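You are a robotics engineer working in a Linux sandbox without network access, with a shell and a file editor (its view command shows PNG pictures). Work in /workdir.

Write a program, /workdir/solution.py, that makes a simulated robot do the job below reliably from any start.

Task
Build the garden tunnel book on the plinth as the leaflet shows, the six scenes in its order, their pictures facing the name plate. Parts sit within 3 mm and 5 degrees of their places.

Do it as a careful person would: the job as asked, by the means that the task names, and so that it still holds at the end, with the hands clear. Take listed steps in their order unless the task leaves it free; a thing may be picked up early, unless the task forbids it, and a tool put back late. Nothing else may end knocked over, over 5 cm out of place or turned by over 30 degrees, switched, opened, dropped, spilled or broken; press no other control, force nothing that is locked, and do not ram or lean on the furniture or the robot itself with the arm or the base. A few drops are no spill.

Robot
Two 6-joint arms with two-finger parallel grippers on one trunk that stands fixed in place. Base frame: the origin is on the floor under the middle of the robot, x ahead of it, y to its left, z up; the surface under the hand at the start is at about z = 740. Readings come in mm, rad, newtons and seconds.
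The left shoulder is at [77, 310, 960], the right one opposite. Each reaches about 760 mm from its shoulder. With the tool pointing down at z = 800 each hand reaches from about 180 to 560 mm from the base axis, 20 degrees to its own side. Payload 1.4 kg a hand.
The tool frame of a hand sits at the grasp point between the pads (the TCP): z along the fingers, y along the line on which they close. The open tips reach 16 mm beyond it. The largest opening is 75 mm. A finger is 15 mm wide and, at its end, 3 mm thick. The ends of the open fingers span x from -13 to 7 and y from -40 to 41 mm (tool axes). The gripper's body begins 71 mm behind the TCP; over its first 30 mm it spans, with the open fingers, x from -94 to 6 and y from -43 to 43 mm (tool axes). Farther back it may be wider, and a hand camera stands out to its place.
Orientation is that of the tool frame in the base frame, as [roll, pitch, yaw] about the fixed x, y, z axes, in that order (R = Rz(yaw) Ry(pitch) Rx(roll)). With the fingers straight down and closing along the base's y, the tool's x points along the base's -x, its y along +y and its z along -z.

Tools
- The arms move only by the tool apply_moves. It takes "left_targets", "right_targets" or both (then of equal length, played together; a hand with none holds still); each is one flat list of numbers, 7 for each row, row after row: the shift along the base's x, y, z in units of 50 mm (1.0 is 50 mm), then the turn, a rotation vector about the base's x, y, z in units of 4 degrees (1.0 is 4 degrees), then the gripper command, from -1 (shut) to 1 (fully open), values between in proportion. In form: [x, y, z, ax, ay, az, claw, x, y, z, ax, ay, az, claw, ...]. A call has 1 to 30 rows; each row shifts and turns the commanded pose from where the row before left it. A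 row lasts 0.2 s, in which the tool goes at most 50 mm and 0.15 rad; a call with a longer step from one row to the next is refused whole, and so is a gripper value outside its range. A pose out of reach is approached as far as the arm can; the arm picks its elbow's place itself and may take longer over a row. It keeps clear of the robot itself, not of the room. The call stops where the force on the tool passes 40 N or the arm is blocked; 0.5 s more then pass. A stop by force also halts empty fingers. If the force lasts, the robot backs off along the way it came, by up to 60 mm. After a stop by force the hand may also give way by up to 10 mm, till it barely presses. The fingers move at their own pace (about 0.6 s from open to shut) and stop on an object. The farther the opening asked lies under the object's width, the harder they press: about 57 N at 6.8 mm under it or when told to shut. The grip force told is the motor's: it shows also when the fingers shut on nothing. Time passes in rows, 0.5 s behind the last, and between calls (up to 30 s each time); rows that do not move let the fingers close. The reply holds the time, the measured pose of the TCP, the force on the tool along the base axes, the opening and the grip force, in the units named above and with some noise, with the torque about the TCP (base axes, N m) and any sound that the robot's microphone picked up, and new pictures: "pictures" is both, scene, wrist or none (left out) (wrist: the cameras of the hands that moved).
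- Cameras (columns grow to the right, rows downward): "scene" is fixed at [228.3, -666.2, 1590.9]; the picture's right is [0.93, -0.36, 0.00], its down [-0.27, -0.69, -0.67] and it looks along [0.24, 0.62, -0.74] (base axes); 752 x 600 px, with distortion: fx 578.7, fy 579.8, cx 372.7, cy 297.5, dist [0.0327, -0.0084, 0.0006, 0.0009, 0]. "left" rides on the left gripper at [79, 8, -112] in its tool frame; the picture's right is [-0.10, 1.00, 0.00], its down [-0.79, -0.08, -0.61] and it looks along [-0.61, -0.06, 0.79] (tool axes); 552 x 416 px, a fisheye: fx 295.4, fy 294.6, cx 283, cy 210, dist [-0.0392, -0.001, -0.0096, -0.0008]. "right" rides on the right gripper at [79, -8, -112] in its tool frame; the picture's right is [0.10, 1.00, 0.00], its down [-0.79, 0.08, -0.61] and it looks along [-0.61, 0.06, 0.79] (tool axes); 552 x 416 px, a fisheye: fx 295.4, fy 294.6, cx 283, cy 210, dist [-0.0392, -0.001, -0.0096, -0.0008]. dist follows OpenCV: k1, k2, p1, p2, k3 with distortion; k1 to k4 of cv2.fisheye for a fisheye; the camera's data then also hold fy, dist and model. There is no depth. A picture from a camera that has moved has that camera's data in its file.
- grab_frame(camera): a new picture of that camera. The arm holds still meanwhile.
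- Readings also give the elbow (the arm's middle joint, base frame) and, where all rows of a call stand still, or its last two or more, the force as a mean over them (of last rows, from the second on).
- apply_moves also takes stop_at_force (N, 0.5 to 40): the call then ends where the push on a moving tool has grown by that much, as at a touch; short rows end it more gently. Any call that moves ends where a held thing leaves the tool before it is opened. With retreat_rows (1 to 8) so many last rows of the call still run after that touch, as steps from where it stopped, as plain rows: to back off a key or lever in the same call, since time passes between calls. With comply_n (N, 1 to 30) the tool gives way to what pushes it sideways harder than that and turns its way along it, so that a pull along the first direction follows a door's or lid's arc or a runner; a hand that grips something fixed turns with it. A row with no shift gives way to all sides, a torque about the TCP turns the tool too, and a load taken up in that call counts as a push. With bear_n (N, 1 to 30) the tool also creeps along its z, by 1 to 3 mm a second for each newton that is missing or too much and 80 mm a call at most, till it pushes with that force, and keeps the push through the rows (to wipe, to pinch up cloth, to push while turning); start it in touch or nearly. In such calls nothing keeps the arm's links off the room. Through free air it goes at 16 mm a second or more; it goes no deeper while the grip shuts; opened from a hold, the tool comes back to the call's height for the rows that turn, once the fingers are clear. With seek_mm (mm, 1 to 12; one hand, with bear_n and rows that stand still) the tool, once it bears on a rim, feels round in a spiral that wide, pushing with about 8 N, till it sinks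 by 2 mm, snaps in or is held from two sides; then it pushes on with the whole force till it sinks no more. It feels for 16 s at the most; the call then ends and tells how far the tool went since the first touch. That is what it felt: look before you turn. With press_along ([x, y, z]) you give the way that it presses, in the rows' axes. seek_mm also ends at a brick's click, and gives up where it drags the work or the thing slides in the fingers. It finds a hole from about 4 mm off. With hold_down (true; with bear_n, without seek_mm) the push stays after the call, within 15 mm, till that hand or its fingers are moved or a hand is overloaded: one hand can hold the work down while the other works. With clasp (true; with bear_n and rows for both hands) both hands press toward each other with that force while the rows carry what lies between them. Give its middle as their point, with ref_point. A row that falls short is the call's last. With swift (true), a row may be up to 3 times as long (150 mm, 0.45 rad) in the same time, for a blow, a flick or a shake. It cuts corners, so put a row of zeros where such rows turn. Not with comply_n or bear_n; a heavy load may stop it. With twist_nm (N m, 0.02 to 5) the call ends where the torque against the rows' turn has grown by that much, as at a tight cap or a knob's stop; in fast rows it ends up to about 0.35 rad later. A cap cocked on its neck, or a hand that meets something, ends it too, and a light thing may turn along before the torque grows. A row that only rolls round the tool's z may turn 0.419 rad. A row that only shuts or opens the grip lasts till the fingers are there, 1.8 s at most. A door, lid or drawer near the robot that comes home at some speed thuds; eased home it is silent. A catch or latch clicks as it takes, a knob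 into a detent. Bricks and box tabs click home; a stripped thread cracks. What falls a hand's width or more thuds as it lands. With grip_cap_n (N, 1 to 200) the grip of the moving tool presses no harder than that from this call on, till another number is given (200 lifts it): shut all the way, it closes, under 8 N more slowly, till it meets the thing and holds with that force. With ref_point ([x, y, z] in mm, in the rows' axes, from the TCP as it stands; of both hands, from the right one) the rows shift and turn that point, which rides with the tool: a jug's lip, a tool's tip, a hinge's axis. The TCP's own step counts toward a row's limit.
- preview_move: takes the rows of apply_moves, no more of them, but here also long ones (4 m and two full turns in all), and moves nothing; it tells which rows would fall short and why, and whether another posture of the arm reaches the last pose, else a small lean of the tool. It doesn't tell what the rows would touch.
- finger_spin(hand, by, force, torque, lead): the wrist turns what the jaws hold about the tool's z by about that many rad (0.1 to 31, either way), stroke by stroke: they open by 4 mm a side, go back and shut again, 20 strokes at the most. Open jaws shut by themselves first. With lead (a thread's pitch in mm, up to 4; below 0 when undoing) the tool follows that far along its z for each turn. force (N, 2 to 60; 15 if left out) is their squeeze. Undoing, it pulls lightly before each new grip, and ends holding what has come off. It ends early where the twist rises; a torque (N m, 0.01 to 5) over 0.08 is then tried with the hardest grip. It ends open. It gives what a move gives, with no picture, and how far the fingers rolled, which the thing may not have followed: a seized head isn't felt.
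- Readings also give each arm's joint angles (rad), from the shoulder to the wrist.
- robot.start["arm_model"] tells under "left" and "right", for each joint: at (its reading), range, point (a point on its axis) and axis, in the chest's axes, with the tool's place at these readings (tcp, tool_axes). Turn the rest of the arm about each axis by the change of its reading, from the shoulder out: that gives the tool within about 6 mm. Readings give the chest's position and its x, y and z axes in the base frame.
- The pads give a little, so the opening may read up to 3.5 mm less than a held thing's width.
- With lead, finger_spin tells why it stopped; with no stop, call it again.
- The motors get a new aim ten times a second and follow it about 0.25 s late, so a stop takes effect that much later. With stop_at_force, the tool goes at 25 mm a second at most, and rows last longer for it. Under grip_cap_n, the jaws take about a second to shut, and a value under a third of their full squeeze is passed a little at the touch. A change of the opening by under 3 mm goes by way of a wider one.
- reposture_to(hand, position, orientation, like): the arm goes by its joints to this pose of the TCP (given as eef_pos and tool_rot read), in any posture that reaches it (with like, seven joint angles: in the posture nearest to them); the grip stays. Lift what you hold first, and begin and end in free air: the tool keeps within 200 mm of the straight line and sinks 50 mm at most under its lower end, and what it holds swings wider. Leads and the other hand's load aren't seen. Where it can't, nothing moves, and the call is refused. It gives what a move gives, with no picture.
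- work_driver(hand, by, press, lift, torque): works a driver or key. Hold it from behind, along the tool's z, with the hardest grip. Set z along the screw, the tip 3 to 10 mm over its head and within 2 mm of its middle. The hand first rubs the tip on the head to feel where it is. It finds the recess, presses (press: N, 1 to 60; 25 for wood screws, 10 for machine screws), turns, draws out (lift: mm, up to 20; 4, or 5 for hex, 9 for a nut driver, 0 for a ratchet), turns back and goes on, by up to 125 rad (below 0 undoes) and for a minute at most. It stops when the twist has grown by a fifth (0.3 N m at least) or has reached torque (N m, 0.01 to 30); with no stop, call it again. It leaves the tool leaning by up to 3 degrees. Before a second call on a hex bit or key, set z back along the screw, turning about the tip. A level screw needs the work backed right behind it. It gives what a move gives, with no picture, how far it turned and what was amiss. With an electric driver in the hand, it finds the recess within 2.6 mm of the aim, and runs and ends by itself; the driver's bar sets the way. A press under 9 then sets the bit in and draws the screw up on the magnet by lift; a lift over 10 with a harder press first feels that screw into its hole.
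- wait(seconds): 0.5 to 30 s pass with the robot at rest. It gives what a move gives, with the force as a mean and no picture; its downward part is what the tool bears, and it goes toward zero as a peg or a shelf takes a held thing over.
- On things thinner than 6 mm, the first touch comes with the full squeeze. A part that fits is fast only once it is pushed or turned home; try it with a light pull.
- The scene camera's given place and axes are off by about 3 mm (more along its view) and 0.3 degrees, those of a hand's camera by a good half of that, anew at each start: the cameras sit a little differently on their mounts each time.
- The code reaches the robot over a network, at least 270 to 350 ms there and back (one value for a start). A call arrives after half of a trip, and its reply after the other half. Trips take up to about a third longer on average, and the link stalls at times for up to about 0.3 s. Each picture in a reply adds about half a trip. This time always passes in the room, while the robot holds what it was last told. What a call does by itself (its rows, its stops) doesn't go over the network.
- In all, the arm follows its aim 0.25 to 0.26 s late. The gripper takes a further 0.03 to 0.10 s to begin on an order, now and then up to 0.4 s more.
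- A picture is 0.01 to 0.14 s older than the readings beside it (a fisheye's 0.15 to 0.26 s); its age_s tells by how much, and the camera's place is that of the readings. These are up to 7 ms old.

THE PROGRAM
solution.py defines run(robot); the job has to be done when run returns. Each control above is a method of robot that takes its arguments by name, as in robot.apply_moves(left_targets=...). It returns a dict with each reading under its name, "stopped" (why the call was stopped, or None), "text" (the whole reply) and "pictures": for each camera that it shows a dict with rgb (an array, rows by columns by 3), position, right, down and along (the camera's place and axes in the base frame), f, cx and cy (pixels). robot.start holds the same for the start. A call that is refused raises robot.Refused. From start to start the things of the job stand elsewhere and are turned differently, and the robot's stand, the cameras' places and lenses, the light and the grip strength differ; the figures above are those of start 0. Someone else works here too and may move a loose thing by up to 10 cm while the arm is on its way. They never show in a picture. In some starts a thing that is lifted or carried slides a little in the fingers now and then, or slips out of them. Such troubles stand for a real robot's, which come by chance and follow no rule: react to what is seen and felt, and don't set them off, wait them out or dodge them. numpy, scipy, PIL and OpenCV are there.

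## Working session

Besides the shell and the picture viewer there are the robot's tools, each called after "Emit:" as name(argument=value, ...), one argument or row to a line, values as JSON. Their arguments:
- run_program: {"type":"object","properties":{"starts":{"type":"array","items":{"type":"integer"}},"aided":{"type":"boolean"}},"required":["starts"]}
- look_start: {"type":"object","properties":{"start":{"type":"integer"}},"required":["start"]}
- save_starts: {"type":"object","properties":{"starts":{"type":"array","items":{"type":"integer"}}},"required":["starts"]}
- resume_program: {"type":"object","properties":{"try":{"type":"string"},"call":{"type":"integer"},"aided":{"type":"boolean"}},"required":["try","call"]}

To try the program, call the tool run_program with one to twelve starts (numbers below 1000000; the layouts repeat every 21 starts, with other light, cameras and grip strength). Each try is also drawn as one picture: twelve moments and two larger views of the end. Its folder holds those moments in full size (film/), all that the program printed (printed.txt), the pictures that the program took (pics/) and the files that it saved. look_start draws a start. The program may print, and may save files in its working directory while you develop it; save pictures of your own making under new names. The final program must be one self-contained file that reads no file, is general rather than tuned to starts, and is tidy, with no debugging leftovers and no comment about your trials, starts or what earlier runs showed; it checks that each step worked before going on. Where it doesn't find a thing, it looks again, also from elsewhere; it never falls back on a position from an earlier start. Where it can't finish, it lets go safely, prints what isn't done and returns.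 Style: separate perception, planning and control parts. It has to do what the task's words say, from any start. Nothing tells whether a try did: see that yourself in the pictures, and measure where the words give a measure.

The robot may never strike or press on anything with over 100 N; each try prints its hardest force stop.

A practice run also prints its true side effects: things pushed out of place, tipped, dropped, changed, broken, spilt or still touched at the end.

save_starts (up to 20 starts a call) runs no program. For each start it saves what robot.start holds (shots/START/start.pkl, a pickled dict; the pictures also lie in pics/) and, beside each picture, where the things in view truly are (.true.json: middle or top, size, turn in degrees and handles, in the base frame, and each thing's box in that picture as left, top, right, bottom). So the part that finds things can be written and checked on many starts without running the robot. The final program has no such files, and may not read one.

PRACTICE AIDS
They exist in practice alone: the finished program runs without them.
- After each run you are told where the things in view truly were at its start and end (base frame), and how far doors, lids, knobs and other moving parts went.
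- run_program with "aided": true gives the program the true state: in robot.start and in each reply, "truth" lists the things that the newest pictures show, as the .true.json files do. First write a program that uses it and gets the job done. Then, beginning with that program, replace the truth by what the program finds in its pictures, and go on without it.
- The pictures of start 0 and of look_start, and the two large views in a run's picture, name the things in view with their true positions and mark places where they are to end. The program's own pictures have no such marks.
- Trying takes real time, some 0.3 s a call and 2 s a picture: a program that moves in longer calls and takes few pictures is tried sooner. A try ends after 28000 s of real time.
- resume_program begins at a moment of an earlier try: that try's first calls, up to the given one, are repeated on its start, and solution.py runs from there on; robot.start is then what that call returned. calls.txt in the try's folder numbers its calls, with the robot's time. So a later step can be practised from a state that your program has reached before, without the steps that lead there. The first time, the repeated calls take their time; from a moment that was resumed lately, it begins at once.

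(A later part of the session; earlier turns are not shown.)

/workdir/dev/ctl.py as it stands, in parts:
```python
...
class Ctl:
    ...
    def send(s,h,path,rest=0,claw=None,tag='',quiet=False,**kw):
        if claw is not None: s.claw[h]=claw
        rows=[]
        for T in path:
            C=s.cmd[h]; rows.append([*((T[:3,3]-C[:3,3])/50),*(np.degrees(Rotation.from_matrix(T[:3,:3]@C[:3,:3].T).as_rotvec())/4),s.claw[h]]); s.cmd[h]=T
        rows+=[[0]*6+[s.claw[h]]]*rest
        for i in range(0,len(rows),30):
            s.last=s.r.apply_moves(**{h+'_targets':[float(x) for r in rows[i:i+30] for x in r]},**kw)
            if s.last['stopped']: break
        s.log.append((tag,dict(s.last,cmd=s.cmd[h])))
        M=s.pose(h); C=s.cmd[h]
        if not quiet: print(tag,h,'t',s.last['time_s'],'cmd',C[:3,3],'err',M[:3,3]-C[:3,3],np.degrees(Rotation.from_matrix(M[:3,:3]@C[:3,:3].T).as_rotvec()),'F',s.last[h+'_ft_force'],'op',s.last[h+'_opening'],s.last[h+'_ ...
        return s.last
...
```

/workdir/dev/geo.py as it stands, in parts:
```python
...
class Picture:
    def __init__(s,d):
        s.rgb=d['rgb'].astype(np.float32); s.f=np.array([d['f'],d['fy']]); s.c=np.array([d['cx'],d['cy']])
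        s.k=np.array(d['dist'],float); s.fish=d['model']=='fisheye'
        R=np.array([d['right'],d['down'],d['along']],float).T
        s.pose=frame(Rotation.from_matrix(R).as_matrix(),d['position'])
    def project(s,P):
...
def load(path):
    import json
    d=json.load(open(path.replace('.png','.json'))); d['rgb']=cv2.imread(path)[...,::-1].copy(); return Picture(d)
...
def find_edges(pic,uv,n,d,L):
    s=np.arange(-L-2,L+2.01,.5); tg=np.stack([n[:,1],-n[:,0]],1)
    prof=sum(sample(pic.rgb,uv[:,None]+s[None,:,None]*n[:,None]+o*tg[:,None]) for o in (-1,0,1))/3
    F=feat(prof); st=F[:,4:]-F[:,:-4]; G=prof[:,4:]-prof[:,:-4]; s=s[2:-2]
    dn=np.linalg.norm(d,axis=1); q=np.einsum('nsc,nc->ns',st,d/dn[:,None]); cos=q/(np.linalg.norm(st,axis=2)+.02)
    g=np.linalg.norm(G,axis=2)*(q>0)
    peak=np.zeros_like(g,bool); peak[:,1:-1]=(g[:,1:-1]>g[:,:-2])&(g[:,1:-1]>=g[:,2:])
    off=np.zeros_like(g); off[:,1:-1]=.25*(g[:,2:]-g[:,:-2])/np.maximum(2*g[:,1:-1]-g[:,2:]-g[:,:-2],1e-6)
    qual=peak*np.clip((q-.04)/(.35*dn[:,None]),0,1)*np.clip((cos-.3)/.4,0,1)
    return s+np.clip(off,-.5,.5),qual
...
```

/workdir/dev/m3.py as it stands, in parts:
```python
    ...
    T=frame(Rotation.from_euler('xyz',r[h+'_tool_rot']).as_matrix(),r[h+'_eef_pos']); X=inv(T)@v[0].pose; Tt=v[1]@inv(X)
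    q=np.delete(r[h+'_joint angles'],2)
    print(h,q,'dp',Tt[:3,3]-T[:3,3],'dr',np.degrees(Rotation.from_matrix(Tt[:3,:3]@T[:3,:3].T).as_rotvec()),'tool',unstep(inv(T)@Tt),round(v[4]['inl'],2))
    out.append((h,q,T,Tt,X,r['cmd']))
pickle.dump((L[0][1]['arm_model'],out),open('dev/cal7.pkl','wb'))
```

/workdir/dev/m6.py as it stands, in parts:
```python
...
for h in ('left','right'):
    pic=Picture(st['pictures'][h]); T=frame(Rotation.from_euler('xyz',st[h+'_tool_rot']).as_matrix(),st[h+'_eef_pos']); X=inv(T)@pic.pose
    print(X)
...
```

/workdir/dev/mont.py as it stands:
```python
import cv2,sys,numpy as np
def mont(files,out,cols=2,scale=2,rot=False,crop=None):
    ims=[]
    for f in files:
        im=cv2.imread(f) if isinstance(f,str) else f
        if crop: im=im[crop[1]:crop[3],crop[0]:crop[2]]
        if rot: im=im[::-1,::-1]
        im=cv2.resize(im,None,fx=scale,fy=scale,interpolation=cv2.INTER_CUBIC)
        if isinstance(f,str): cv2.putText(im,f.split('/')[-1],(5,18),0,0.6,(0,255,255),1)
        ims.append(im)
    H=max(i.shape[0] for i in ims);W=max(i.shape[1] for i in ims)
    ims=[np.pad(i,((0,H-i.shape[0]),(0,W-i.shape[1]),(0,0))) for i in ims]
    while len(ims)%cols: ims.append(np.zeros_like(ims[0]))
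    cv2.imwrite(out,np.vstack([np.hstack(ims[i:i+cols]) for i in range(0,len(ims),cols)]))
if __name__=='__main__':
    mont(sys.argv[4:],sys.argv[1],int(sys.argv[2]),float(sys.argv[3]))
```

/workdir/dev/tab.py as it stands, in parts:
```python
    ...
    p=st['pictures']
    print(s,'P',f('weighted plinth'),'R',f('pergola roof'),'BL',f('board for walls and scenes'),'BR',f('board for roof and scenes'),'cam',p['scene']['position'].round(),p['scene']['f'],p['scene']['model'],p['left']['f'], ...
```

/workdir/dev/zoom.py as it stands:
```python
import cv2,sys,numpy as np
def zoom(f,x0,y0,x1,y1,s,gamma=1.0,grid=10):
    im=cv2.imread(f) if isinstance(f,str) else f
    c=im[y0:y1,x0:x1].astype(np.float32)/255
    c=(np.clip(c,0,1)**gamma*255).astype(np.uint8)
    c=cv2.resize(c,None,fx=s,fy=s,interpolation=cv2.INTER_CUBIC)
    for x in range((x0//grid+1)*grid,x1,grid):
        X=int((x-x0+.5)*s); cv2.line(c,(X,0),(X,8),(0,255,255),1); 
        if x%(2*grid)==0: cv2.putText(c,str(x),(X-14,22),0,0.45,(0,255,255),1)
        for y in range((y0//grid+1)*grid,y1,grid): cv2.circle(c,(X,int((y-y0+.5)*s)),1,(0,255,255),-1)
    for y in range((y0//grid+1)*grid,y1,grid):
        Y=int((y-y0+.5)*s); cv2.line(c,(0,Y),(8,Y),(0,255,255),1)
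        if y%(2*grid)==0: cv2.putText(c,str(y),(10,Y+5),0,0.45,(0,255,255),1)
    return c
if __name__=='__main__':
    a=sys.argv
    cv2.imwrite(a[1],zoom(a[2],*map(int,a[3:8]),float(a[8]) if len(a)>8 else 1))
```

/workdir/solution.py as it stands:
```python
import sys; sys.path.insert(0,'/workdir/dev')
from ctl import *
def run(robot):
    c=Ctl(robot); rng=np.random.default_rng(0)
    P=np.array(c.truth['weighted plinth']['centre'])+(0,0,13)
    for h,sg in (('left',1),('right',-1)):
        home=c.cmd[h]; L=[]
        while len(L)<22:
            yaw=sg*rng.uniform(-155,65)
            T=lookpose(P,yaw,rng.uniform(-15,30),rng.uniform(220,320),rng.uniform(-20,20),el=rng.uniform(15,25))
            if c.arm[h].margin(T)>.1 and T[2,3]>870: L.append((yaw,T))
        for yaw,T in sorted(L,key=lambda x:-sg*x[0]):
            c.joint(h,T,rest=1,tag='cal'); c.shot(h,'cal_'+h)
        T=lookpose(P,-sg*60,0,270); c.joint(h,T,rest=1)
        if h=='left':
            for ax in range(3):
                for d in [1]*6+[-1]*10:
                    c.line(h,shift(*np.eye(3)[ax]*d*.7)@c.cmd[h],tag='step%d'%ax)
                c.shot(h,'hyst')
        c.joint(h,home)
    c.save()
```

View /workdir/dev/v/a.png

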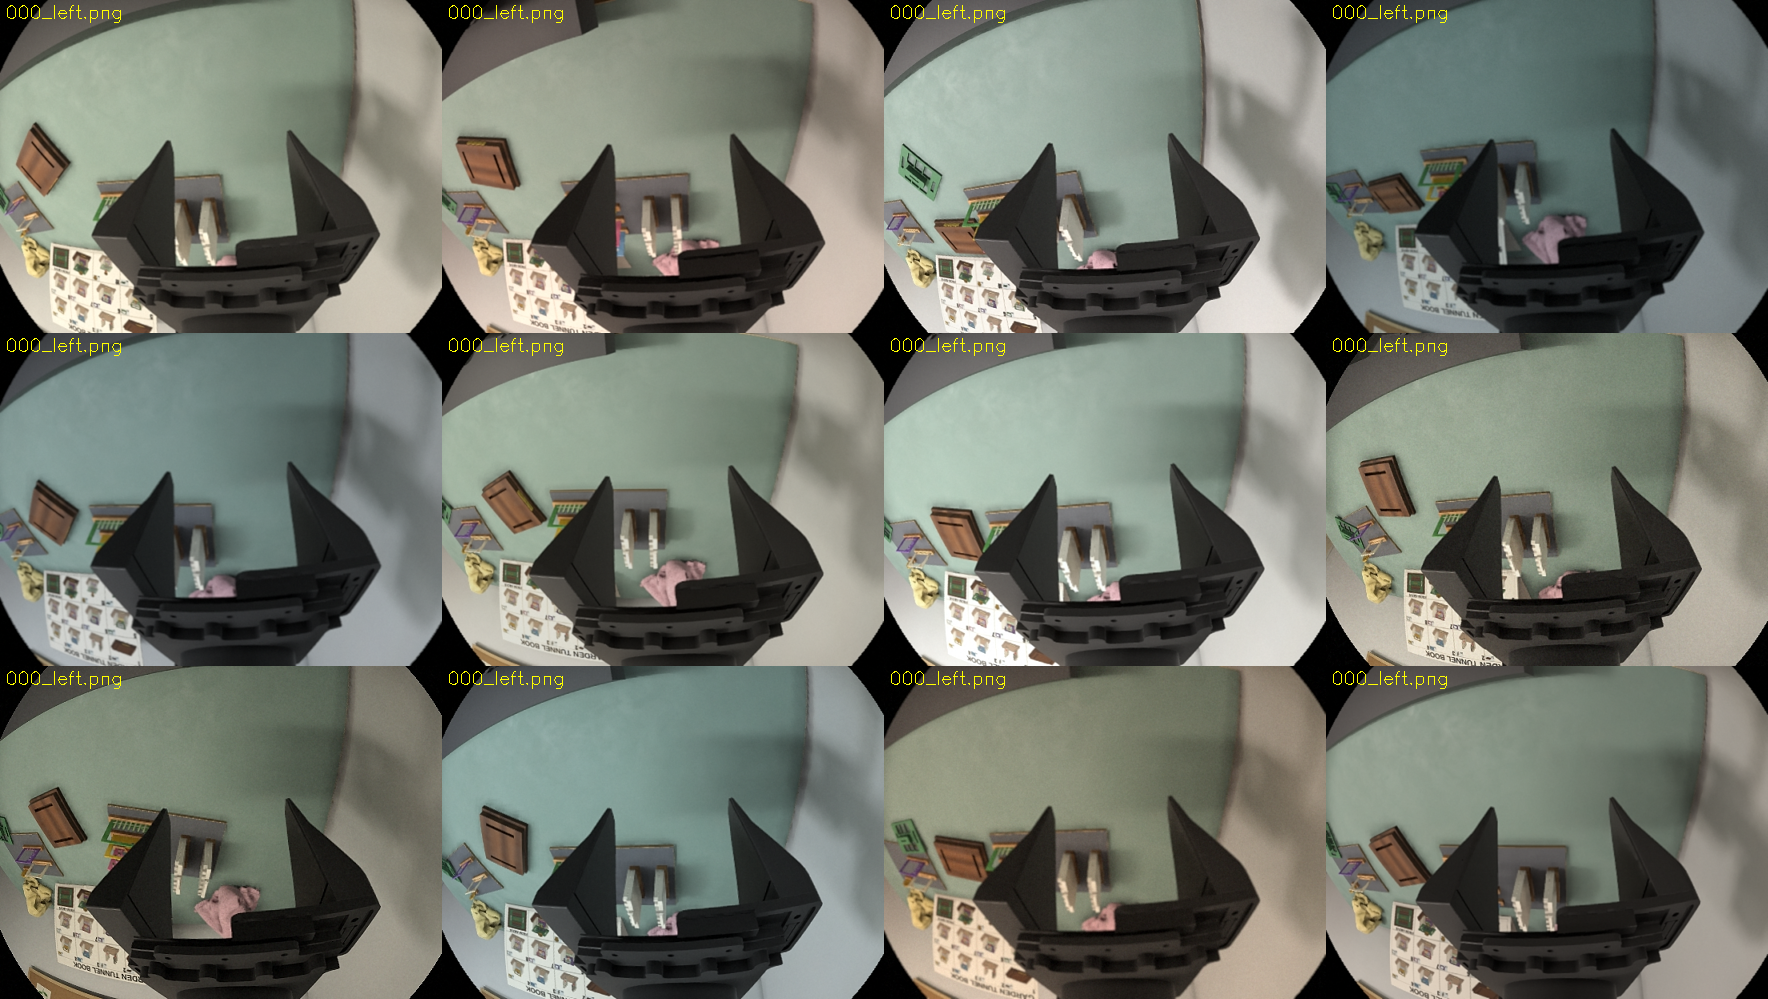

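```bash
mkdir -p /workdir/src; cd /workdir/src
cat > a_geometry.py <<'E'
"""Builds the garden tunnel book: two walls, six scenes, the roof and the crest.

Perception keeps one estimate of all parts and of both arms' errors, and corrects it by
fitting the parts' edges to each picture. Planning picks grips that the arms can reach.
Control moves the hands by that estimate. Lengths are in mm, angles in degrees, joints in rad.
"""
import itertools

import cv2
import numpy as np
from scipy.spatial import ConvexHull
from scipy.spatial.transform import Rotation

SIDES = ("left", "right")
TABLE = 740.0


# ---------------------------------------------------------------- geometry

def frame(rot=np.eye(3), pos=(0, 0, 0)):
    pose = np.eye(4)
    pose[:3, :3], pose[:3, 3] = rot, pos
    return pose


def shift(x=0.0, y=0.0, z=0.0):
    return frame(pos=(x, y, z))


def step(six):
    """The pose of a shift and a rotation vector."""
    return frame(cv2.Rodrigues(np.radians(np.asarray(six[3:], float)))[0], six[:3])


def unstep(pose):
    return np.r_[pose[:3, 3], Rotation.from_matrix(pose[:3, :3]).as_rotvec(degrees=True)]


def turn(x=0.0, y=0.0, z=0.0):
    return step((0, 0, 0, x, y, z))


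def inv(pose):
    return frame(pose[:3, :3].T, -pose[:3, :3].T @ pose[:3, 3])


def apply(pose, points):
    return np.asarray(points, float) @ pose[:3, :3].T + pose[:3, 3]


def skew(v):
    return np.array([[0, -v[2], v[1]], [v[2], 0, -v[0]], [-v[1], v[0], 0]])


def adjoint(pose):
    """Turns a small motion given in a pose's own axes into one of the base frame."""
    rot = pose[:3, :3]
    return np.block([[rot, np.radians(skew(pose[:3, 3]) @ rot)], [np.zeros((3, 3)), rot]])


def gap(a, b):
    """Distance and angle between two poses."""
    six = unstep(inv(a) @ b)
    return np.linalg.norm(six[:3]), np.linalg.norm(six[3:])


def blend(a, b, share):
    six = unstep(inv(a) @ b)
    return a @ step(six * share)


def heading(pose):
    return np.degrees(np.arctan2(pose[1, 0], pose[0, 0]))


DOWN = turn(y=180)


class Arm:
    """Kinematics of one arm as its motors read it."""
    WRIST = (-45, 0, -166)
    SHOULDER, UPPER, FORE, LINK, BEND = 20.0, 264.0, 252.2, 74.1, 0.2402
    MOVING = [0, 1, 3, 4, 5, 6]

    def __init__(self, model, chest):
        self.at, self.range, points, axes = (
            np.array(model[key], float)[self.MOVING] for key in ("at", "range", "point", "axis"))
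        self.points = points + chest
        self.axes = axes / np.linalg.norm(axes, axis=1, keepdims=True)
        self.base = self.points[0]
        self.tool = frame(Rotation.from_matrix(np.transpose(model["tool_axes"])).as_matrix(),
                          np.add(model["tcp"], chest))

    def chain(self, joints):
        """The tool's pose, and a point and the direction of each joint's axis."""
        pose, points, axes = np.eye(4), [], []
        for point, axis, angle in zip(self.points, self.axes, joints - self.at):
            points.append(apply(pose, point))
            axes.append(pose[:3, :3] @ axis)
            rot = cv2.Rodrigues(axis * angle)[0]
            pose = pose @ frame(rot, point - rot @ point)
        return pose @ self.tool, np.array(points), np.array(axes)

    def solve(self, pose):
        """Joint angles for a pose of the tool, and how far they stay from their limits."""
        hand = self.axes[0, 2]
        wrist = apply(pose, self.WRIST) - self.base
        swing = np.arctan2(wrist[1], wrist[0])
        out = np.array([np.cos(swing), np.sin(swing), 0])
        across = np.array([-out[1], out[0], 0])
        along = pose[:3, 2]
        lean = np.arcsin(np.clip(along @ across, -1, 1))
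        pitch = np.arctan2(along @ out, along[2]) % (2 * np.pi)
        far = wrist @ out - self.SHOULDER - self.LINK * np.sin(pitch)
        high = wrist[2] + self.base[2] - self.points[1, 2] - self.LINK * np.cos(pitch)
        span = (far ** 2 + high ** 2 - self.UPPER ** 2 - self.FORE ** 2) / (2 * self.UPPER * self.FORE)
        elbow = np.arccos(np.clip(span, -1, 1))
        lift = np.arctan2(far, high) - np.arctan2(self.FORE * np.sin(elbow),
                                                  self.UPPER + self.FORE * np.cos(elbow))
        unrolled = skew(across) @ along
        roll = np.arctan2(skew(unrolled) @ pose[:3, 0] @ along, unrolled @ pose[:3, 0])
        bend = elbow + self.BEND
        joints = np.array([hand * swing, lift, bend, pitch - lift - bend, np.pi / 2 - hand * lean, hand * roll])
        room = min((joints - self.range[:, 0]).min(), (self.range[:, 1] - joints).min(), 2 * (0.98 - span))
        return joints, room
E
cat > b_models.py <<'E'


# ---------------------------------------------------------------- the parts' shapes

COLOURS = dict(
    table=(135, 160, 135), board=(100, 95, 100), rim=(190, 140, 90), holder=(215, 150, 90),
    wood=(135, 88, 62), brass=(250, 215, 80), slot=(35, 20, 13), wall=(225, 210, 185),
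    groove=(105, 92, 75), roof=(85, 140, 85), ridge=(14, 24, 14), gold=(185, 135, 35),
    blue=(95, 140, 185), yellow=(215, 170, 40), green=(70, 140, 50), purple=(95, 50, 125),
    pink=(205, 85, 120), cream=(215, 200, 165), gripper=(50, 50, 47))


def corners(xs, ys, zs):
    return list(itertools.product(xs, ys, zs))


def box(colour, xs, ys, zs):
    return colour, corners(xs, ys, zs)


def both(half):
    return -half, half


def plinth_pieces():
    return [box("wood", both(79.75), both(63.65), (1.65, 12)), box("wood", both(74), both(60), (12, 26)),
            box("brass", both(30), (-60.5, -60), (14.5, 24.5)),
            box("slot", (49.08, 57), both(40), (25, 26.02)), box("slot", (-57, -49.08), both(40), (25, 26.02))]


def wall_pieces(t=7, W=15, hl=50, zb=14, zt=91, zr=88, zf=82, g=1.5, gf=4.3, pitch=16, ty=19.5, ty2=18, tx2=2, ztt=99, zc=96, by=39.5):
    h = t / 2
    P = [box("wall", both(h), both(hl), (zb, zt))]
    P.append(("wall", corners(both(h), both(ty), (zt, zc)) + corners(both(tx2), both(ty2), (ztt,))))
    P.append(("wall", corners(both(h), both(by), (3, zb)) + corners(both(2), both(by - 1.5), (0,))))
    c = (np.arange(6) - 2.5) * pitch
    for i in range(7):
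        lo = (-hl, -hl) if i == 0 else (c[i - 1] + g, c[i - 1] + gf)
        hi = (hl, hl) if i == 6 else (c[i] - g, c[i] - gf)
        P.append(("wall", corners((h, W - h), (lo[0], hi[0]), (zb, zf)) + corners((h, W - h), (lo[1], hi[1]), (zr,))))
    P += [box("groove", (h, W - h - .05), (y - g, y + g), (zb, zf - 4)) for y in c]
    return P


def roof_pieces(A=66, B=54, t=6, xi=48.3, xo=57.3, l=20.2, wx=40, w0=15, w1=46.4, b0=12.3, b1=15.3, rx=32, ry=12, H=22, sx=15.2, sy=2.35):
    z = (0, t)
    P = [box("roof", both(wx), both(w0), z), box("roof", both(rx), both(ry), (t, H)), box("ridge", both(sx), both(sy), (H - 1, H + .02))]
    for s in (-1, 1):
        P += [box("roof", both(wx), (s * w1, s * B), z), box("roof", (s * wx, s * xi), both(B), z), box("roof", (s * xo, s * A), both(B), z)]
        for u in (-1, 1):
            P += [box("roof", (s * xi, s * xo), (u * l, u * B), z), box("roof", (s * b0, s * b1), (u * w0, u * w1), z)]
    return P


def holder(x, y, a, b, z0, z1):
    return box("holder", (x - a, x + a), (y - b, y + b), (z0, z1))


def lboard_pieces(A=130, B=95, t=6, hx=70, y0=-66, dy=44, a=54, b=7, H=21, wx0=-105, wx1=-50, wy=0, wa=9, wb=45, WH=23):
    return [box("board", both(A), both(B), (t - .3, t)), box("rim", both(A), both(B), (0, t - .3))] + [holder(hx, y0 + dy * i, a, b, t, H) for i in range(4)] + [holder(x, wy, wa, wb, t, WH) for x in (wx0, wx1)]


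def rboard_pieces(A=130, B=95, t=6, hx=-72, y0=-43, y1=23, a=54, b=7, H=21, cx=58, cy=66, ca=21, cb=8, CH=21):
    return [box("board", both(A), both(B), (t - .3, t)), box("rim", both(A), both(B), (0, t - .3))] + [holder(hx, y, a, b, t, H) for y in (y0, y1)] + [holder(cx, cy, ca, cb, t, CH)]


def scene_pieces(m, A=48, H=74, t=1.2, s=9, top=9):
    if m == "blue":
        return [box(m, both(A), both(t), (0, H))]
    return [box(m, (-A, -A + s), both(t), (0, H)), box(m, (A - s, A), both(t), (0, H)), box(m, (-A + s, A - s), both(t), (H - top, H)), box(m, (-A + s, A - s), both(t), (0, 9))]


def crest_pieces():
    return [box("gold", both(15), both(2), (0, 14)), ("gold", corners(both(15), both(2), (14, 44)) + corners(both(22.5), both(2), (30,)) + corners((0,), both(2), (47,)))]


def finger_pieces(s, xt=6, xb=-3, zt=15, tt=2.5, xf=6, zm=-28, tm=12, zk=-55, tk=22, ze=-65, te=25, xo=6, zb=-50, xe=-48):
    return [("gripper", [(x, s * y, z) for x, y, z in [
        (xt, 0, zt), (xb, 0, zt), (xt, tt, zt), (xb, tt, zt), (xf, 0, ze), (xo, tk, zk), (xo, te, ze), (xe, 0, zb), (xe, 0, ze), (xe, te, ze)]])]


def palm_pieces():
    return [box("gripper", (-94, 6), both(46), (-101, -68))]
E
cat > c_perception.py <<'E'


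# ---------------------------------------------------------------- perception: pictures and edges

def tone(rgb):
    """Brightness and two hues as logarithms: their steps do not depend on the light."""
    log = np.log(np.asarray(rgb, np.float32) + 12)
    red, green, blue = log[..., 0], log[..., 1], log[..., 2]
    return np.stack([(red + green + blue) / 3, 2 * (red - green), 1.5 * ((red + green) / 2 - blue)], -1)


class Picture:
    """A picture of a hand's fisheye camera."""
    RADIUS = 283

    def __init__(self, data):
        self.rgb = data["rgb"].astype(np.float32)
        self.focal = np.array([data["f"], data["fy"]])
        self.centre = np.array([data["cx"], data["cy"]])
        self.dist = np.array(data["dist"], float)
        axes = np.transpose([data["right"], data["down"], data["along"]])
        self.pose = frame(Rotation.from_matrix(axes).as_matrix(), data["position"])

    def stretch(self, angle):
        square, k = np.minimum(angle, 1.3) ** 2, self.dist
        return 1 + square * (k[0] + square * (k[1] + square * (k[2] + square * k[3])))

    def project(self, points):
        off = np.hypot(points[..., 0], points[..., 1]) + 1e-9
        angle = np.arctan2(off, points[..., 2])
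        return points[..., :2] * (angle * self.stretch(angle) / off)[..., None] * self.focal + self.centre

    def rays(self, pixels):
        flat = (pixels - self.centre) / self.focal
        off = angle = np.linalg.norm(flat, axis=-1, keepdims=True) + 1e-9
        for _ in range(6):
            angle = off / self.stretch(angle)
        return np.concatenate([flat * np.sin(angle) / off, np.cos(angle)], -1)

    def shows(self, pixels):
        size = self.rgb.shape[1::-1]
        inside = ((pixels > 3) & (pixels < np.subtract(size, 4))).all(-1)
        return inside & (np.linalg.norm(pixels - self.centre, axis=-1) < self.RADIUS)

    def sample(self, pixels):
        pixels = pixels.astype(np.float32)
        return cv2.remap(self.rgb, pixels[..., 0], pixels[..., 1], cv2.INTER_LINEAR,
                         borderMode=cv2.BORDER_REPLICATE)

    def edges(self, pixels, normals, steps, reach):
        """Along each normal: where edges lie, and how well each matches the expected step of tone."""
        offsets = np.arange(-reach - 2, reach + 2.01, 0.5)
        lines = pixels[:, None] + offsets[:, None] * normals[:, None]
        aside = (normals[:, ::-1] * (1, -1))[:, None]
        profile = sum(self.sample(lines + k * aside) for k in (-1, 0, 1)) / 3
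        tones = tone(profile)
        change = tones[:, 4:] - tones[:, :-4]
        size = np.linalg.norm(steps, axis=1, keepdims=True)
        match = np.einsum("nsc,nc->ns", change, steps / size)
        likeness = match / (np.linalg.norm(change, axis=2) + 0.02)
        slope = np.linalg.norm(profile[:, 4:] - profile[:, :-4], axis=2) * (match > 0)
        before, here, after = slope[:, :-2], slope[:, 1:-1], slope[:, 2:]
        fine = np.clip(0.25 * (after - before) / np.maximum(2 * here - after - before, 1e-6), -0.5, 0.5)
        quality = np.clip((match - 0.04) / (0.35 * size), 0, 1) * np.clip((likeness - 0.3) / 0.4, 0, 1)
        return offsets[3:-3] + fine, quality[:, 1:-1] * ((here > before) & (here >= after))


class Shape:
    """A solid made of convex pieces, with points along its edges."""
    SPACING = 2.5

    def __init__(self, pieces):
        self.hulls = [np.array(vertices, float) for _, vertices in pieces]
        self.colours = np.array([COLOURS[colour] for colour, _ in pieces], np.float32)
        every = np.concatenate(self.hulls)
        self.low, self.high = every.min(0) - 0.1, every.max(0) + 0.1
        self.middle = (self.low + self.high) / 2
        planes, points, tangents = [], [], []
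        self.tags = []  # DEV
        for vertices in self.hulls:
            hull = ConvexHull(vertices)
            planes.append(np.unique(hull.equations.round(6) + 0.0, axis=0))
            for (face, corner), other in np.ndenumerate(hull.neighbors):
                if other > face and hull.equations[face, :3] @ hull.equations[other, :3] < 0.9999:
                    a, b = vertices[np.delete(hull.simplices[face], corner)]
                    length = np.linalg.norm(b - a)
                    count = round(length / self.SPACING)
                    points += [a + (b - a) * (k + 0.5) / count for k in range(count)]
                    tangents += [(b - a) / length] * count
                    self.tags += [(len(planes) - 1, *np.delete(hull.simplices[face], corner), (k + .5) / count) for k in range(count)]  # DEV
        most = max(map(len, planes))
        self.planes = np.array([np.resize(p, (most, 4)) for p in planes], np.float32)
        self.points, self.tangents = np.array(points), np.array(tangents)

    def cast(self, origin, rays):
        """The rays that hit, with depth, colour and normal of each hit."""
        with np.errstate(divide="ignore", invalid="ignore"):
            a, b = (self.low - origin) / rays, (self.high - origin) / rays
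            near = np.flatnonzero(np.maximum(np.minimum(a, b).max(1), 0) < np.maximum(a, b).min(1))
            normals = self.planes[..., :3]
            slope = normals.transpose(1, 0, 2) @ rays[near].T.astype(np.float32)
            depth = -(normals @ origin.astype(np.float32) + self.planes[..., 3]).T[..., None] / slope
        entries = np.where(slope < 0, depth, -np.inf)
        entry, leave = entries.max(0), np.where(slope >= 0, depth, np.inf).min(0)
        entry = np.where((entry < leave) & (entry > 0), entry, np.inf)
        hit = np.flatnonzero(np.isfinite(entry.min(0)))
        piece = entry[:, hit].argmin(0)
        face = entries[:, piece, hit].argmax(0)
        return near[hit], entry[piece, hit], self.colours[piece], normals[piece, face]

    def clearance(self, points):
        """About how far each point lies outside the solid."""
        return (self.planes[..., :3] @ points.T + self.planes[..., 3:]).max(1).min(0)


def cast(solids, camera, rays):
    """Depth and expected colour along a camera's rays; solids are pairs of shape and pose."""
    depth = (TABLE - 5 - camera[2, 3]) / np.minimum(rays @ camera[2, :3], -1e-6)
    colour = np.tile(np.float32(COLOURS["table"]), (len(rays), 1))
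    for shape, pose in solids:
        local = inv(pose) @ camera
        index, far, paint, normal = shape.cast(local[:3, 3], rays @ local[:3, :3].T)
        front = far < depth[index]
        shade = 0.62 + 0.38 * np.clip(normal[front] @ pose[2, :3], -0.5, 1)
        depth[index[front]], colour[index[front]] = far[front], paint[front] * shade[:, None]
    return depth, colour


def visible_edges(picture, camera, solids, shape, pose):
    """Indices of a shape's edge points that should show, and the step of tone across each."""
    local = inv(camera) @ pose
    points = apply(local, shape.points)
    pixels = picture.project(points)
    index = np.flatnonzero(picture.shows(pixels))
    far = np.linalg.norm(points[index], axis=1)
    index = index[cast(solids, camera, points[index] / far[:, None])[0] > far - 0.4]
    along = picture.project(points[index] + shape.tangents[index] @ local[:3, :3].T) - pixels[index]
    normals = along[:, ::-1] * (-1, 1) / (np.linalg.norm(along, axis=1, keepdims=True) + 1e-9)
    beside = np.concatenate([pixels[index] + k * normals for k in (-1.6, -0.4, 0.4, 1.6)])
    tones = tone(cast(solids, camera, picture.rays(beside))[1]).reshape(4, -1, 3)
    steps = tones[2] - tones[1]
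    size = np.linalg.norm(steps, axis=1)
    clean = (size > 0.2) & (np.linalg.norm(tones[3] - tones[0] - steps, axis=1) < 0.5 * size)
    return index[clean], steps[clean]


class Outline:
    """One body's visible edge points in one picture, and the edges found near them."""

    def __init__(self, body, picture, camera, solids, mask):
        self.body, self.picture = body, picture
        pose = body.pose()
        index, steps = visible_edges(picture, camera, solids, body.shape, pose)
        pixels = picture.project(apply(inv(camera) @ pose, body.shape.points[index]))
        free = ~mask[pixels[:, 1].astype(int), pixels[:, 0].astype(int)] | isinstance(body, Finger)
        self.index, self.steps = index[free], steps[free]

    def search(self, camera, spread, limit):
        """Looks for edges as far as the uncertainty of the body's pose, or the limit in pixels, allows."""
        shape, picture = self.body.shape, self.picture
        local = inv(camera) @ self.body.pose()
        own = shape.points[self.index]
        points = apply(local, own)
        self.pixels = picture.project(points)
        moves = np.stack([picture.project(points + 0.01 * axis) - self.pixels for axis in local[:3, :3].T], 1) / 0.01
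        along = np.einsum("nc,ncp->np", shape.tangents[self.index], moves)
        length = np.linalg.norm(along, axis=1) + 1e-9
        self.normals = along[:, ::-1] * (-1, 1) / length[:, None]
        across = np.einsum("ncp,np->nc", moves, self.normals)
        self.slopes = np.c_[across, np.radians(np.cross(own - shape.middle, across))]
        self.share = np.minimum(length, 1)
        self.width = np.clip(np.sqrt(((self.slopes @ spread) * self.slopes).sum(1)), 0.6, limit)
        self.places, self.quality = picture.edges(self.pixels, self.normals, self.steps,
                                                  int(2.5 * self.width.max() + 2))

    def match(self, motion):
        """Information on the body's pose from the edges nearest to where a small motion puts it."""
        expected = self.slopes @ motion
        nearness = np.exp(-0.5 * ((self.places - expected[:, None]) / (1.5 * self.width[:, None])) ** 2)
        best = np.arange(len(expected)), (self.quality * nearness).argmax(1)
        found, quality = self.places[best], self.quality[best]
        miss = found - expected
        self.hits = (np.abs(miss) < 1) & (quality > 0.3)
        self.score = self.share @ self.hits / self.share.sum()
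        self.found, self.expected, self.good = found, expected, quality  # DEV
        weight = quality * self.share / (1 + (miss / self.width) ** 2) ** 2 / (2 * self.width) ** 2
        return (self.slopes.T * weight) @ self.slopes, (self.slopes.T * weight) @ found
E
cat > d_world.py <<'E'


# ---------------------------------------------------------------- perception: the estimate

class Body:
    """A rigid thing whose pose is estimated relative to what carries it."""

    def __init__(self, world, name, pieces=None):
        self.world, self.name = world, name
        self.shape = Shape(pieces) if pieces else None
        self.rows = world.add_rows(np.zeros(6))
        self.parent = self.anchor = None

    def put(self, parent, anchor, doubt):
        """Starts the body's estimate anew."""
        self.parent, self.anchor = parent, anchor
        self.world.reset(self.rows, doubt)

    def local(self):
        return self.anchor @ step(self.world.state[self.rows])

    def pose(self):
        return self.parent.pose() @ self.local() if self.parent else self.local()

    def motions(self):
        """How each number of the estimate moves the body."""
        if not self.parent:
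            motions, carrier = np.zeros((6, len(self.world.state))), np.eye(4)
        else:
            motions, carrier = self.parent.motions(), self.parent.pose()
        motions[:, self.rows] += adjoint(carrier @ self.anchor @ shift(*self.world.state[self.rows][:3]))
        return motions


class Finger(Body):
    pass


class Hand:
    """A tool's true pose: its reading, corrected for the errors of the arm's foot, joints and links."""
    OFFSET, SAG, STRETCH = [2.5] * 6, [0.7] * 3, [1.0] * 3
    PLAY = np.array([0.08, 0.08, 0.08, 0.12, 0.12, 0.15])

    def __init__(self, world, side, start):
        self.world, self.side = world, side
        self.arm = Arm(start["arm_model"][side], np.array(start["chest position"]))
        self.foot = Body(world, side + " foot")
        self.foot.put(None, shift(*self.arm.base), (4, 4, 4, 1, 1, 1))
        self.rows = world.add_rows(np.r_[self.OFFSET, self.PLAY, self.SAG, self.STRETCH])
        self.shape = Shape(palm_pieces())
        self.fingers = [Finger(world, side + " finger", finger_pieces(sign)) for sign in (-1, 1)]
        self.reading = self.joints = self.opening = self.known = None
        self.read(start)
        self.camera = Body(world, side + " camera")
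        self.camera.put(self, inv(self.reading) @ Picture(start["pictures"][side]).pose, (1.5, 1.5, 1.5, 0.2, 0.2, 0.2))

    def read(self, reply):
        joints = np.array(reply[self.side + "_joint angles"])[Arm.MOVING]
        if self.joints is not None:
            self.world.fade(self.rows[6:12], np.exp(-np.sqrt(np.abs(joints - self.joints).max() / 0.5)), self.PLAY)
        rot = Rotation.from_euler("xyz", reply[self.side + "_tool_rot"]).as_matrix()
        self.joints, self.reading, self.known = joints, frame(rot, reply[self.side + "_eef_pos"]), None
        self.opening = reply[self.side + "_opening"]
        for finger, sign in zip(self.fingers, (-1, 1)):
            finger.put(self, shift(y=sign * self.opening / 2), (0.2, 0.4, 0.2, 0.1, 0.1, 0.1))

    def correct(self, reading, joints):
        """The true pose for a reading, and how the arm's errors move it."""
        errors = self.world.state[self.rows]
        plain, points, axes = self.arm.chain(joints)
        levers = np.cross(axes[1:4], apply(plain, (-45, 0, -110)) - points[1:4])[:, 2] / (-400, -250, -100)
        angles = errors[:6] + errors[6:12] + np.r_[0, levers * errors[12:15], 0, 0]
        bent, points, axes = self.arm.chain(joints + np.radians(angles))
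        links = np.diff(points[1:5], axis=0)
        links /= np.linalg.norm(links, axis=1, keepdims=True)
        foot = self.foot.pose() @ inv(self.foot.anchor)
        turns = np.r_[np.radians(np.cross(points, axes)).T, axes.T]
        motions = np.c_[turns, turns, turns[:, 1:4] * levers, np.r_[links.T, np.zeros((3, 3))]]
        return foot @ shift(*errors[15:] @ links) @ bent @ inv(plain) @ reading, adjoint(foot) @ motions

    def current(self):
        if self.known is None or self.known[0] is not self.world.state:
            self.known = self.world.state, self.correct(self.reading, self.joints)
        return self.known[1]

    def pose(self):
        return self.current()[0]

    def motions(self):
        motions = self.foot.motions()
        motions[:, self.rows] = self.current()[1]
        return motions

    def reading_for(self, pose):
        """The reading at which the tool truly has this pose."""
        reading = pose
        for _ in range(3):
            reading = reading @ inv(self.correct(reading, self.arm.solve(reading)[0])[0]) @ pose
        return reading


class World:
    """A Kalman filter over the arms' errors and all things' poses."""
    MISFIT = np.array([0.15, 0.15, 0.15, 0.15, 0.15, 0.15])
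    LIMITS = (14, 10, 7, 5, 3.3, 2.2, 1.4, 0.9, 0.6)

    def __init__(self, start):
        self.state, self.spread = np.zeros(0), np.zeros((0, 0))
        self.hands = {side: Hand(self, side, start) for side in SIDES}
        self.things = {}

    def add(self, name, pieces):
        self.things[name] = Body(self, name, pieces)
        return self.things[name]

    def add_rows(self, doubt):
        rows = len(self.state) + np.arange(len(doubt))
        self.state, self.spread = np.pad(self.state, (0, len(rows))), np.pad(self.spread, (0, len(rows)))
        self.reset(rows, doubt)
        return rows

    def fade(self, rows, kept, doubt):
        """Keeps only a share of what is known about these rows."""
        self.state = self.state.copy()
        self.state[rows] *= kept
        self.spread[rows] *= kept
        self.spread[:, rows] *= kept
        self.spread[rows, rows] += (1 - kept ** 2) * np.square(doubt)

    def reset(self, rows, doubt):
        self.fade(rows, 0, doubt)

    def loosen(self, body, doubt):
        self.spread[body.rows, body.rows] += np.square(doubt)

    def placed(self):
        return [body for body in self.things.values() if body.anchor is not None]

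    def solids(self):
        hands = list(self.hands.values())
        return [(body.shape, body.pose()) for body in self.placed() + hands + hands[0].fingers + hands[1].fingers]

    def mask(self, hand, picture):
        """The pixels that the camera's own gripper may cover."""
        mask = np.zeros(picture.rgb.shape[:2], np.uint8)
        view = inv(hand.camera.pose())
        for body in hand.fingers + [hand]:
            pixels = picture.project(apply(view @ body.pose(), body.shape.points))
            cv2.fillConvexPoly(mask, cv2.convexHull(pixels.round().astype(np.int32)), 1)
        return cv2.dilate(mask, np.ones((5, 5), np.uint8)) > 0

    def relative(self, bodies, viewer):
        """How the estimate moves each body, about its own middle, relative to the viewer."""
        own = viewer.motions()
        return np.concatenate([adjoint(inv(body.pose() @ shift(*body.shape.middle))) @ (body.motions() - own)
                               for body in bodies])

    def outlines(self, hand, picture, bodies):
        camera, solids, mask = hand.camera.pose(), self.solids(), self.mask(hand, picture)
        found = [Outline(body, picture, camera, solids, mask) for body in bodies]
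        return [outline for outline in found if outline.share_seen() > 6]

    def observe(self, hand, picture, bodies):
        """Fits the bodies' edges to a picture, coarse to fine. Returns the outline of each body in view."""
        prior, outlines, moved, widest = self.state, [], np.inf, np.inf
        for limit in self.LIMITS:
            if limit > 1.5 * widest:
                continue
            if moved > 0.7:
                outlines, moved = self.outlines(hand, picture, bodies), 0
            if not outlines:
                self.state = prior
                return {}
            links = self.relative([outline.body for outline in outlines], hand.camera)
            spread = links @ self.spread @ links.T + np.diag(np.tile(self.MISFIT ** 2, len(outlines)))
            blocks = [slice(6 * k, 6 * k + 6) for k in range(len(outlines))]
            for outline, block in zip(outlines, blocks):
                outline.search(hand.camera.pose(), spread[block, block], limit)
            widest = max(outline.width.max() for outline in outlines)
            before, motion = links @ (self.state - prior), np.zeros(len(spread))
            info, pull = np.zeros_like(spread), np.zeros(len(spread))
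            for _ in range(5):
                for outline, block in zip(outlines, blocks):
                    trust = 1.0
                    info[block, block], pull[block] = outline.match(motion[block])
                    if limit < 1 and outline.score < 0.3:
                        info[block, block], pull[block] = 0, 0
                gain = np.linalg.inv(np.eye(len(spread)) + info @ spread)
                change = gain @ (pull + info @ before)
                motion = spread @ change - before
            self.state = prior + self.spread @ links.T @ change
            moved += max(np.abs(outline.slopes @ motion[block]).max() for outline, block in zip(outlines, blocks))
        shared = links @ self.spread
        self.spread = self.spread - shared.T @ gain @ info @ shared
        self.spread = (self.spread + self.spread.T) / 2
        return {outline.body: outline for outline in outlines}
E
sed -i 's/if outline.share_seen() > 6/if len(outline.index) > 8/' d_world.py
cat > ../dev/build.py <<'E'
"""build.py [experiment.py]: concatenates src into dev/lib.py and solution.py"""
import sys,glob,re
src=''.join(open(f).read() for f in sorted(glob.glob('/workdir/src/[a-z]_*.py')))
open('/workdir/dev/lib.py','w').write(src)
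if len(sys.argv)>1:
    if sys.argv[1]=='final': out=''.join(l for l in src.splitlines(True) if not l.rstrip().endswith('# DEV'))
    else: out=src+'\n\n'+'\n\n'.join(open(f).read() for f in sys.argv[1:])
    open('/workdir/solution.py','w').write(out)
E
cat > ../dev/devtools.py <<'E'
import pickle, time, sys
np.set_printoptions(precision=2,suppress=True,linewidth=200)
def tpose(t,dz):
    return shift(*t['centre'])@turn(z=t['yaw'])@shift(z=-dz)
NAMES={'plinth':'weighted plinth','lboard':'board for walls and scenes','rboard':'board for roof and scenes','roof':'pergola roof','crest':'gold crest','blue':'blue sky scene','yellow':'yellow cottage scene','green':'green fence scene','purple':'purple vine scene','pink':'pink blossom scene','cream':'cream arch scene'}
def truth_world(start,truth=None):
    w=World(start); T={t['name']:t for t in truth or start['truth']}
    flat=lambda n:shift(*T[NAMES[n]]['centre'][:2],TABLE)@turn(z=T[NAMES[n]]['yaw'])
    for n,f in (('plinth',plinth_pieces),('lboard',lboard_pieces),('rboard',rboard_pieces)):
        w.add(n,f()).put(None,flat(n),(.5,.5,.1,.05,.05,.5))
    t=T[NAMES['roof']]; w.add('roof',roof_pieces()).put(None,tpose(t,11),(2,2,3,5,5,1))
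    L,R=w.things['lboard'],w.things['rboard']
    for n,x in (('wall1',-50),('wall2',-105)): w.add(n,wall_pieces()).put(L,shift(x,0,9),(2,1,.5,.3,1,.5))
    for n,b,x,y in (('green',L,70,-66),('yellow',L,70,-22),('pink',L,70,22),('blue',L,70,66),('purple',R,-72,-43),('cream',R,-72,23)):
        w.add(n,scene_pieces(n)).put(b,shift(x,y,9),(1.5,1.5,.5,4,.3,1))
    w.add('crest',crest_pieces()).put(R,shift(58,66,9),(1.5,1.5,.5,2,.3,1))
    return w
def draw(pic,outl,s=3,crop=False):
    im=cv2.resize(np.clip(pic.rgb[...,::-1],0,255).astype(np.uint8),None,fx=s,fy=s,interpolation=cv2.INTER_CUBIC); A=[]
    for o in outl:
        P=o.pixels+o.normals*o.expected[:,None]; A.append(P)
        for p,h in zip(P,o.hits): cv2.circle(im,(int((p[0]+.5)*s*8-4),int((p[1]+.5)*s*8-4)),7,(0,255,0) if h else (0,0,255),-1,cv2.LINE_AA,3)
    if crop and A:
        A=np.concatenate(A); a=np.maximum((A.min(0)-12)*s,0).astype(int); b=((A.max(0)+12)*s).astype(int); im=im[a[1]:b[1],a[0]:b[0]]
    return im
def rectify(pic,cam,T,xs,zs,res=8,plane='xz',off=0):
    u,v=np.meshgrid(np.arange(xs[0],xs[1],1/res),np.arange(zs[1],zs[0],-1/res)); o=0*u+off
    P=np.stack({'xz':[u,o,v],'xy':[u,v,o],'yz':[o,u,v]}[plane],-1); uv=pic.project(apply(inv(cam)@T,P)).astype(np.float32)
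    im=cv2.remap(np.clip(pic.rgb[...,::-1],0,255).astype(np.uint8),uv[...,0],uv[...,1],cv2.INTER_CUBIC)
    for x in range(int(np.ceil(xs[0]/10))*10,int(xs[1])+1,10):
        X=int((x-xs[0])*res); cv2.putText(im,str(x),(X-10,12),0,.4,(0,255,255),1)
        for z in range(int(np.ceil(zs[0]/10))*10,int(zs[1])+1,10):
            Z=int((zs[1]-z)*res); cv2.circle(im,(X,Z),1,(0,255,255),-1); cv2.putText(im,str(z),(0,Z+4),0,.4,(0,255,255),1)
    return im
def render(w,pic,cam):
    h,ww=pic.rgb.shape[:2]; uv=np.stack(np.meshgrid(np.arange(ww),np.arange(h)),-1).reshape(-1,2); S=w.solids()
    return np.concatenate([cast(S,cam,pic.rays(uv[i:i+20000]))[1] for i in range(0,len(uv),20000)]).reshape(h,ww,3)[...,::-1].astype(np.uint8)
E
cat > ../dev/D.py <<'E'
exec(open('/workdir/dev/lib.py').read()); exec(open('/workdir/dev/devtools.py').read())
from mont import mont
from zoom import zoom
E
cat > ../dev/t1.py <<'E'
from D import *
L=pickle.load(open(sys.argv[1]+'/log.pkl','rb')); w=truth_world(L[0][1]); ims=[]
for i,(tag,r) in enumerate(L):
    for h in SIDES:
        if h in (r.get('pictures') or {}):
            for H in w.hands.values(): H.read(r)
            H=w.hands[h]; pic=Picture(r['pictures'][h]); t=time.time(); c0=H.camera.pose()
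            o=w.observe(H,pic,w.placed()); d=unstep(inv(c0@shift(z=150))@H.camera.pose()@shift(z=150))
            print(i,tag,'%.1fs'%(time.time()-t),d,' '.join('%s %d/%.2f'%(b.name[:3],len(v.index),v.score) for b,v in o.items()))
            ims.append(draw(pic,o.values(),1.7))
for b in w.placed(): print(b.name,unstep(b.local()))
for H in w.hands.values(): print(w.state[H.rows],w.state[H.foot.rows],w.state[H.camera.rows])
mont([ims[int(k)] for k in sys.argv[2:]],'/workdir/dev/v/a.png',2,1)
E
cd /workdir; python dev/build.py; python dev/t1.py runs/004_start10 2 5 13 18
```

```text
0 start 1.0s [-3.5   0.98  0.77  1.24 -3.08  3.28] pli 716/0.96 lbo 492/0.73 rbo 673/0.86 roo 489/0.81 wal 164/0.91 wal 183/0.89 pur 151/0.77 cre 111/0.48 cre 25/0.73
0 start 0.8s [-5.74 -2.31  0.45 -1.68 -0.98 -1.24] pli 705/0.91 lbo 563/0.50 rbo 402/0.63 roo 655/0.89 wal 16/0.50 gre 37/0.92 yel 76/0.60 pin 141/0.81 blu 83/0.77 pur 87/0.47 cre 25/0.55Traceback (most recent call last):
  File "/workdir/dev/t1.py", line 6, in <module>
    for H in w.hands.values(): H.read(r)
                               ~~~~~~^^^
  File "<string>", line 453, in read
KeyError: 'left_joint angles'
```

```bash
cd /workdir; python - <<'E'
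s=open('dev/t1.py').read()
s=s.replace("    for h in SIDES:\n","    if 'left_opening' in r: last=r\n    for h in SIDES:\n").replace("H.read(r)","H.read(last)")
open('dev/t1.py','w').write(s)
E
python dev/t1.py runs/004_start10 2 5 13 18
```

```text
0 start 1.1s [-3.5   0.98  0.77  1.24 -3.08  3.28] pli 716/0.96 lbo 492/0.73 rbo 673/0.86 roo 489/0.81 wal 164/0.91 wal 183/0.89 pur 151/0.77 cre 111/0.48 cre 25/0.73
0 start 0.8s [-5.74 -2.31  0.45 -1.68 -0.98 -1.24] pli 705/0.91 lbo 563/0.50 rbo 402/0.63 roo 655/0.89 wal 16/0.50 gre 37/0.92 yel 76/0.60 pin 141/0.81 blu 83/0.77 pur 87/0.47 cre 25/0.55
2 walls0 0.9s [ 8.15  1.11  1.84  0.14 -0.14  0.03] pli 420/1.00 lbo 1404/0.57 rbo 427/0.92 wal 327/0.73 wal 695/0.82 gre 188/0.70 yel 191/0.57 pin 126/0.65 blu 33/0.80 cre 33/0.64
4 walls1 0.5s [ 1.09 -0.13  0.99  0.24  0.19 -0.07] lbo 657/0.62 wal 946/0.78 wal 694/0.73 gre 86/0.60 yel 187/0.46 pin 201/0.67 blu 119/0.79
6 walls2 0.3s [ 0.37  0.04  2.3  -0.05 -0.23  0.06] pli 33/0.98 lbo 833/0.51 wal 238/0.64 wal 197/0.44 yel 169/0.63 pin 168/0.64 blu 84/0.97
8 scenes0 0.7s [0.53 0.29 0.05 0.09 0.07 0.17] pli 500/1.00 lbo 966/0.54 rbo 644/0.79 roo 31/0.83 wal 389/0.67 wal 675/0.75 gre 218/0.43 yel 199/0.29 pin 144/0.48 blu 71/0.75 pur 57/0.77 cre 111/0.75 cre 31/0.63
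10 scenes1 0.6s [ 1.   -1.13 -0.91  0.07  0.13 -0.12] pli 263/1.00 lbo 934/0.61 wal 353/0.70 wal 150/0.88 gre 157/0.50 yel 187/0.42 pin 183/0.70 blu 67/0.91
12 plinth0 0.3s [-0.81 -0.47  0.31 -0.05 -0.19  0.14] pli 466/0.97 lbo 694/0.42 rbo 199/0.92 roo 346/0.95 gre 101/0.38 yel 96/0.43 pin 77/0.56 blu 37/0.86
14 plinth1 0.2s [-0.71  0.12 -0.07  0.   -0.14  0.04] pli 417/0.97 lbo 691/0.58 rbo 102/0.94 roo 428/0.92 gre 53/0.47 yel 42/0.48 pin 39/0.61 blu 22/0.91
16 plinth2 0.7s [ 0.61 -0.05  1.32 -0.02  0.17  0.08] pli 556/0.84 lbo 863/0.59 rbo 689/0.71 roo 524/0.89 wal 114/0.23 gre 141/0.58 yel 170/0.60 pin 127/0.63 blu 54/0.96 pur 160/0.52 cre 45/0.09 cre 20/0.76
18 plinth3 0.3s [-0.74  0.46  0.54  0.16 -0.07 -0.  ] pli 512/0.89 rbo 413/0.89 roo 608/0.95 pur 57/0.92
20 leaf0 0.1s [-1.15  0.92 -0.38 -0.06 -0.13 -0.14] rbo 177/0.88
22 leaf1 0.1s [ 0.  0. -0.  0.  0.  0.] rbo 345/0.00 cre 17/0.00 cre 84/0.01
25 roof0 0.8s [ 5.58 -4.48 -2.45 -0.35 -0.15 -0.09] pli 637/0.89 lbo 681/0.66 rbo 594/0.72 roo 748/0.75 yel 60/0.69 pin 124/0.69 blu 121/0.85 pur 208/0.35 cre 23/0.31
27 roof1 0.6s [-0.13  1.22  0.04  0.19 -0.12  0.1 ] pli 562/0.90 lbo 391/0.52 rbo 579/0.67 roo 794/0.75 wal 55/0.44 gre 38/0.94 yel 129/0.69 pin 185/0.78 blu 124/0.98 pur 175/0.27 cre 75/0.11
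29 roof2 0.8s [-0.62 -0.54 -0.24  0.36  0.26 -0.04] pli 428/0.86 lbo 771/0.52 rbo 510/0.64 roo 774/0.86 wal 108/0.62 wal 35/0.28 gre 193/0.84 yel 200/0.78 pin 198/0.84 blu 106/0.90 pur 58/0.41 cre 93/0.24 cre 12/0.50
31 crest0 0.3s [-0.05 -1.79  0.17  0.33  0.02 -0.07] rbo 415/0.65 pur 18/0.00 cre 178/0.60 cre 62/0.19
33 crest1 0.2s [-0.89 -0.66  0.17 -0.05 -0.09 -0.09] rbo 229/0.80 cre 84/0.41 cre 61/0.25
35 sc2 0.3s [ 0.54  0.57 -0.11 -0.15  0.03  0.03] pli 306/0.99 lbo 374/0.73 rbo 769/0.76 roo 179/0.92 pin 50/0.69 blu 58/0.76 pur 200/0.03 cre 188/0.54 cre 62/0.35
37 sc3 0.6s [-0.47 -0.06  0.11  0.03 -0.   -0.13] pli 360/0.95 lbo 559/0.65 rbo 591/0.50 roo 818/0.89 yel 27/0.45 pin 30/0.67 blu 14/0.57 pur 228/0.05 cre 193/0.69 cre 46/0.20
39 leaf2 0.2s [ 0.  0. -0.  0.  0.  0.] lbo 544/0.04 rbo 18/0.00 wal 42/0.00 pin 131/0.10 blu 86/0.00
plinth [428.    10.8  739.75  -0.03   0.1  -93.07]
lboard [536.97 278.88 740.1   -0.04  -0.02 -89.29]
rboard [ 529.99 -269.65  740.15    0.02    0.06  -89.79]
roof [ 394.11 -216.53  744.83    3.63   -3.76  -84.18]
wall1 [-51.06  -0.85   8.11   0.01   0.38   0.07]
wall2 [-106.     -0.93    8.32   -0.04    0.37    0.05]
green [ 69.87 -66.71   9.02  -3.79   0.03   0.26]
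yellow [ 69.83 -21.86   9.08  -3.62  -0.01  -0.52]
pink [69.82 21.9   8.84 -3.2   0.06  0.13]
blue [69.58 65.68  8.47 -3.52  0.03 -0.11]
purple [-72.37 -43.88   8.98   3.29  -0.02   0.12]
cream [-71.81  22.49   8.09   4.11   0.07  -0.14]
crest [57.88 65.75  8.86  0.41  0.   -0.02]
[ 0.16  0.04  0.2   1.15 -0.02 -4.45  0.   -0.   -0.    0.   -0.    0.    0.16 -0.02  0.48  0.24  0.19  0.05] [ 5.26 -1.97 -0.08  0.35 -0.13  0.01] [ 0.31 -0.21  2.7   0.14 -0.02  0.01]
[ 0.54 -0.5   0.7  -2.71  0.75  0.11  0.    0.   -0.   -0.01  0.01 -0.01  0.54  0.04  0.45 -0.47 -1.12  0.12] [-6.58 -1.64  0.3   0.15 -0.58  0.07] [-0.79 -0.92  0.08 -0.02  0.16  0.16]
```

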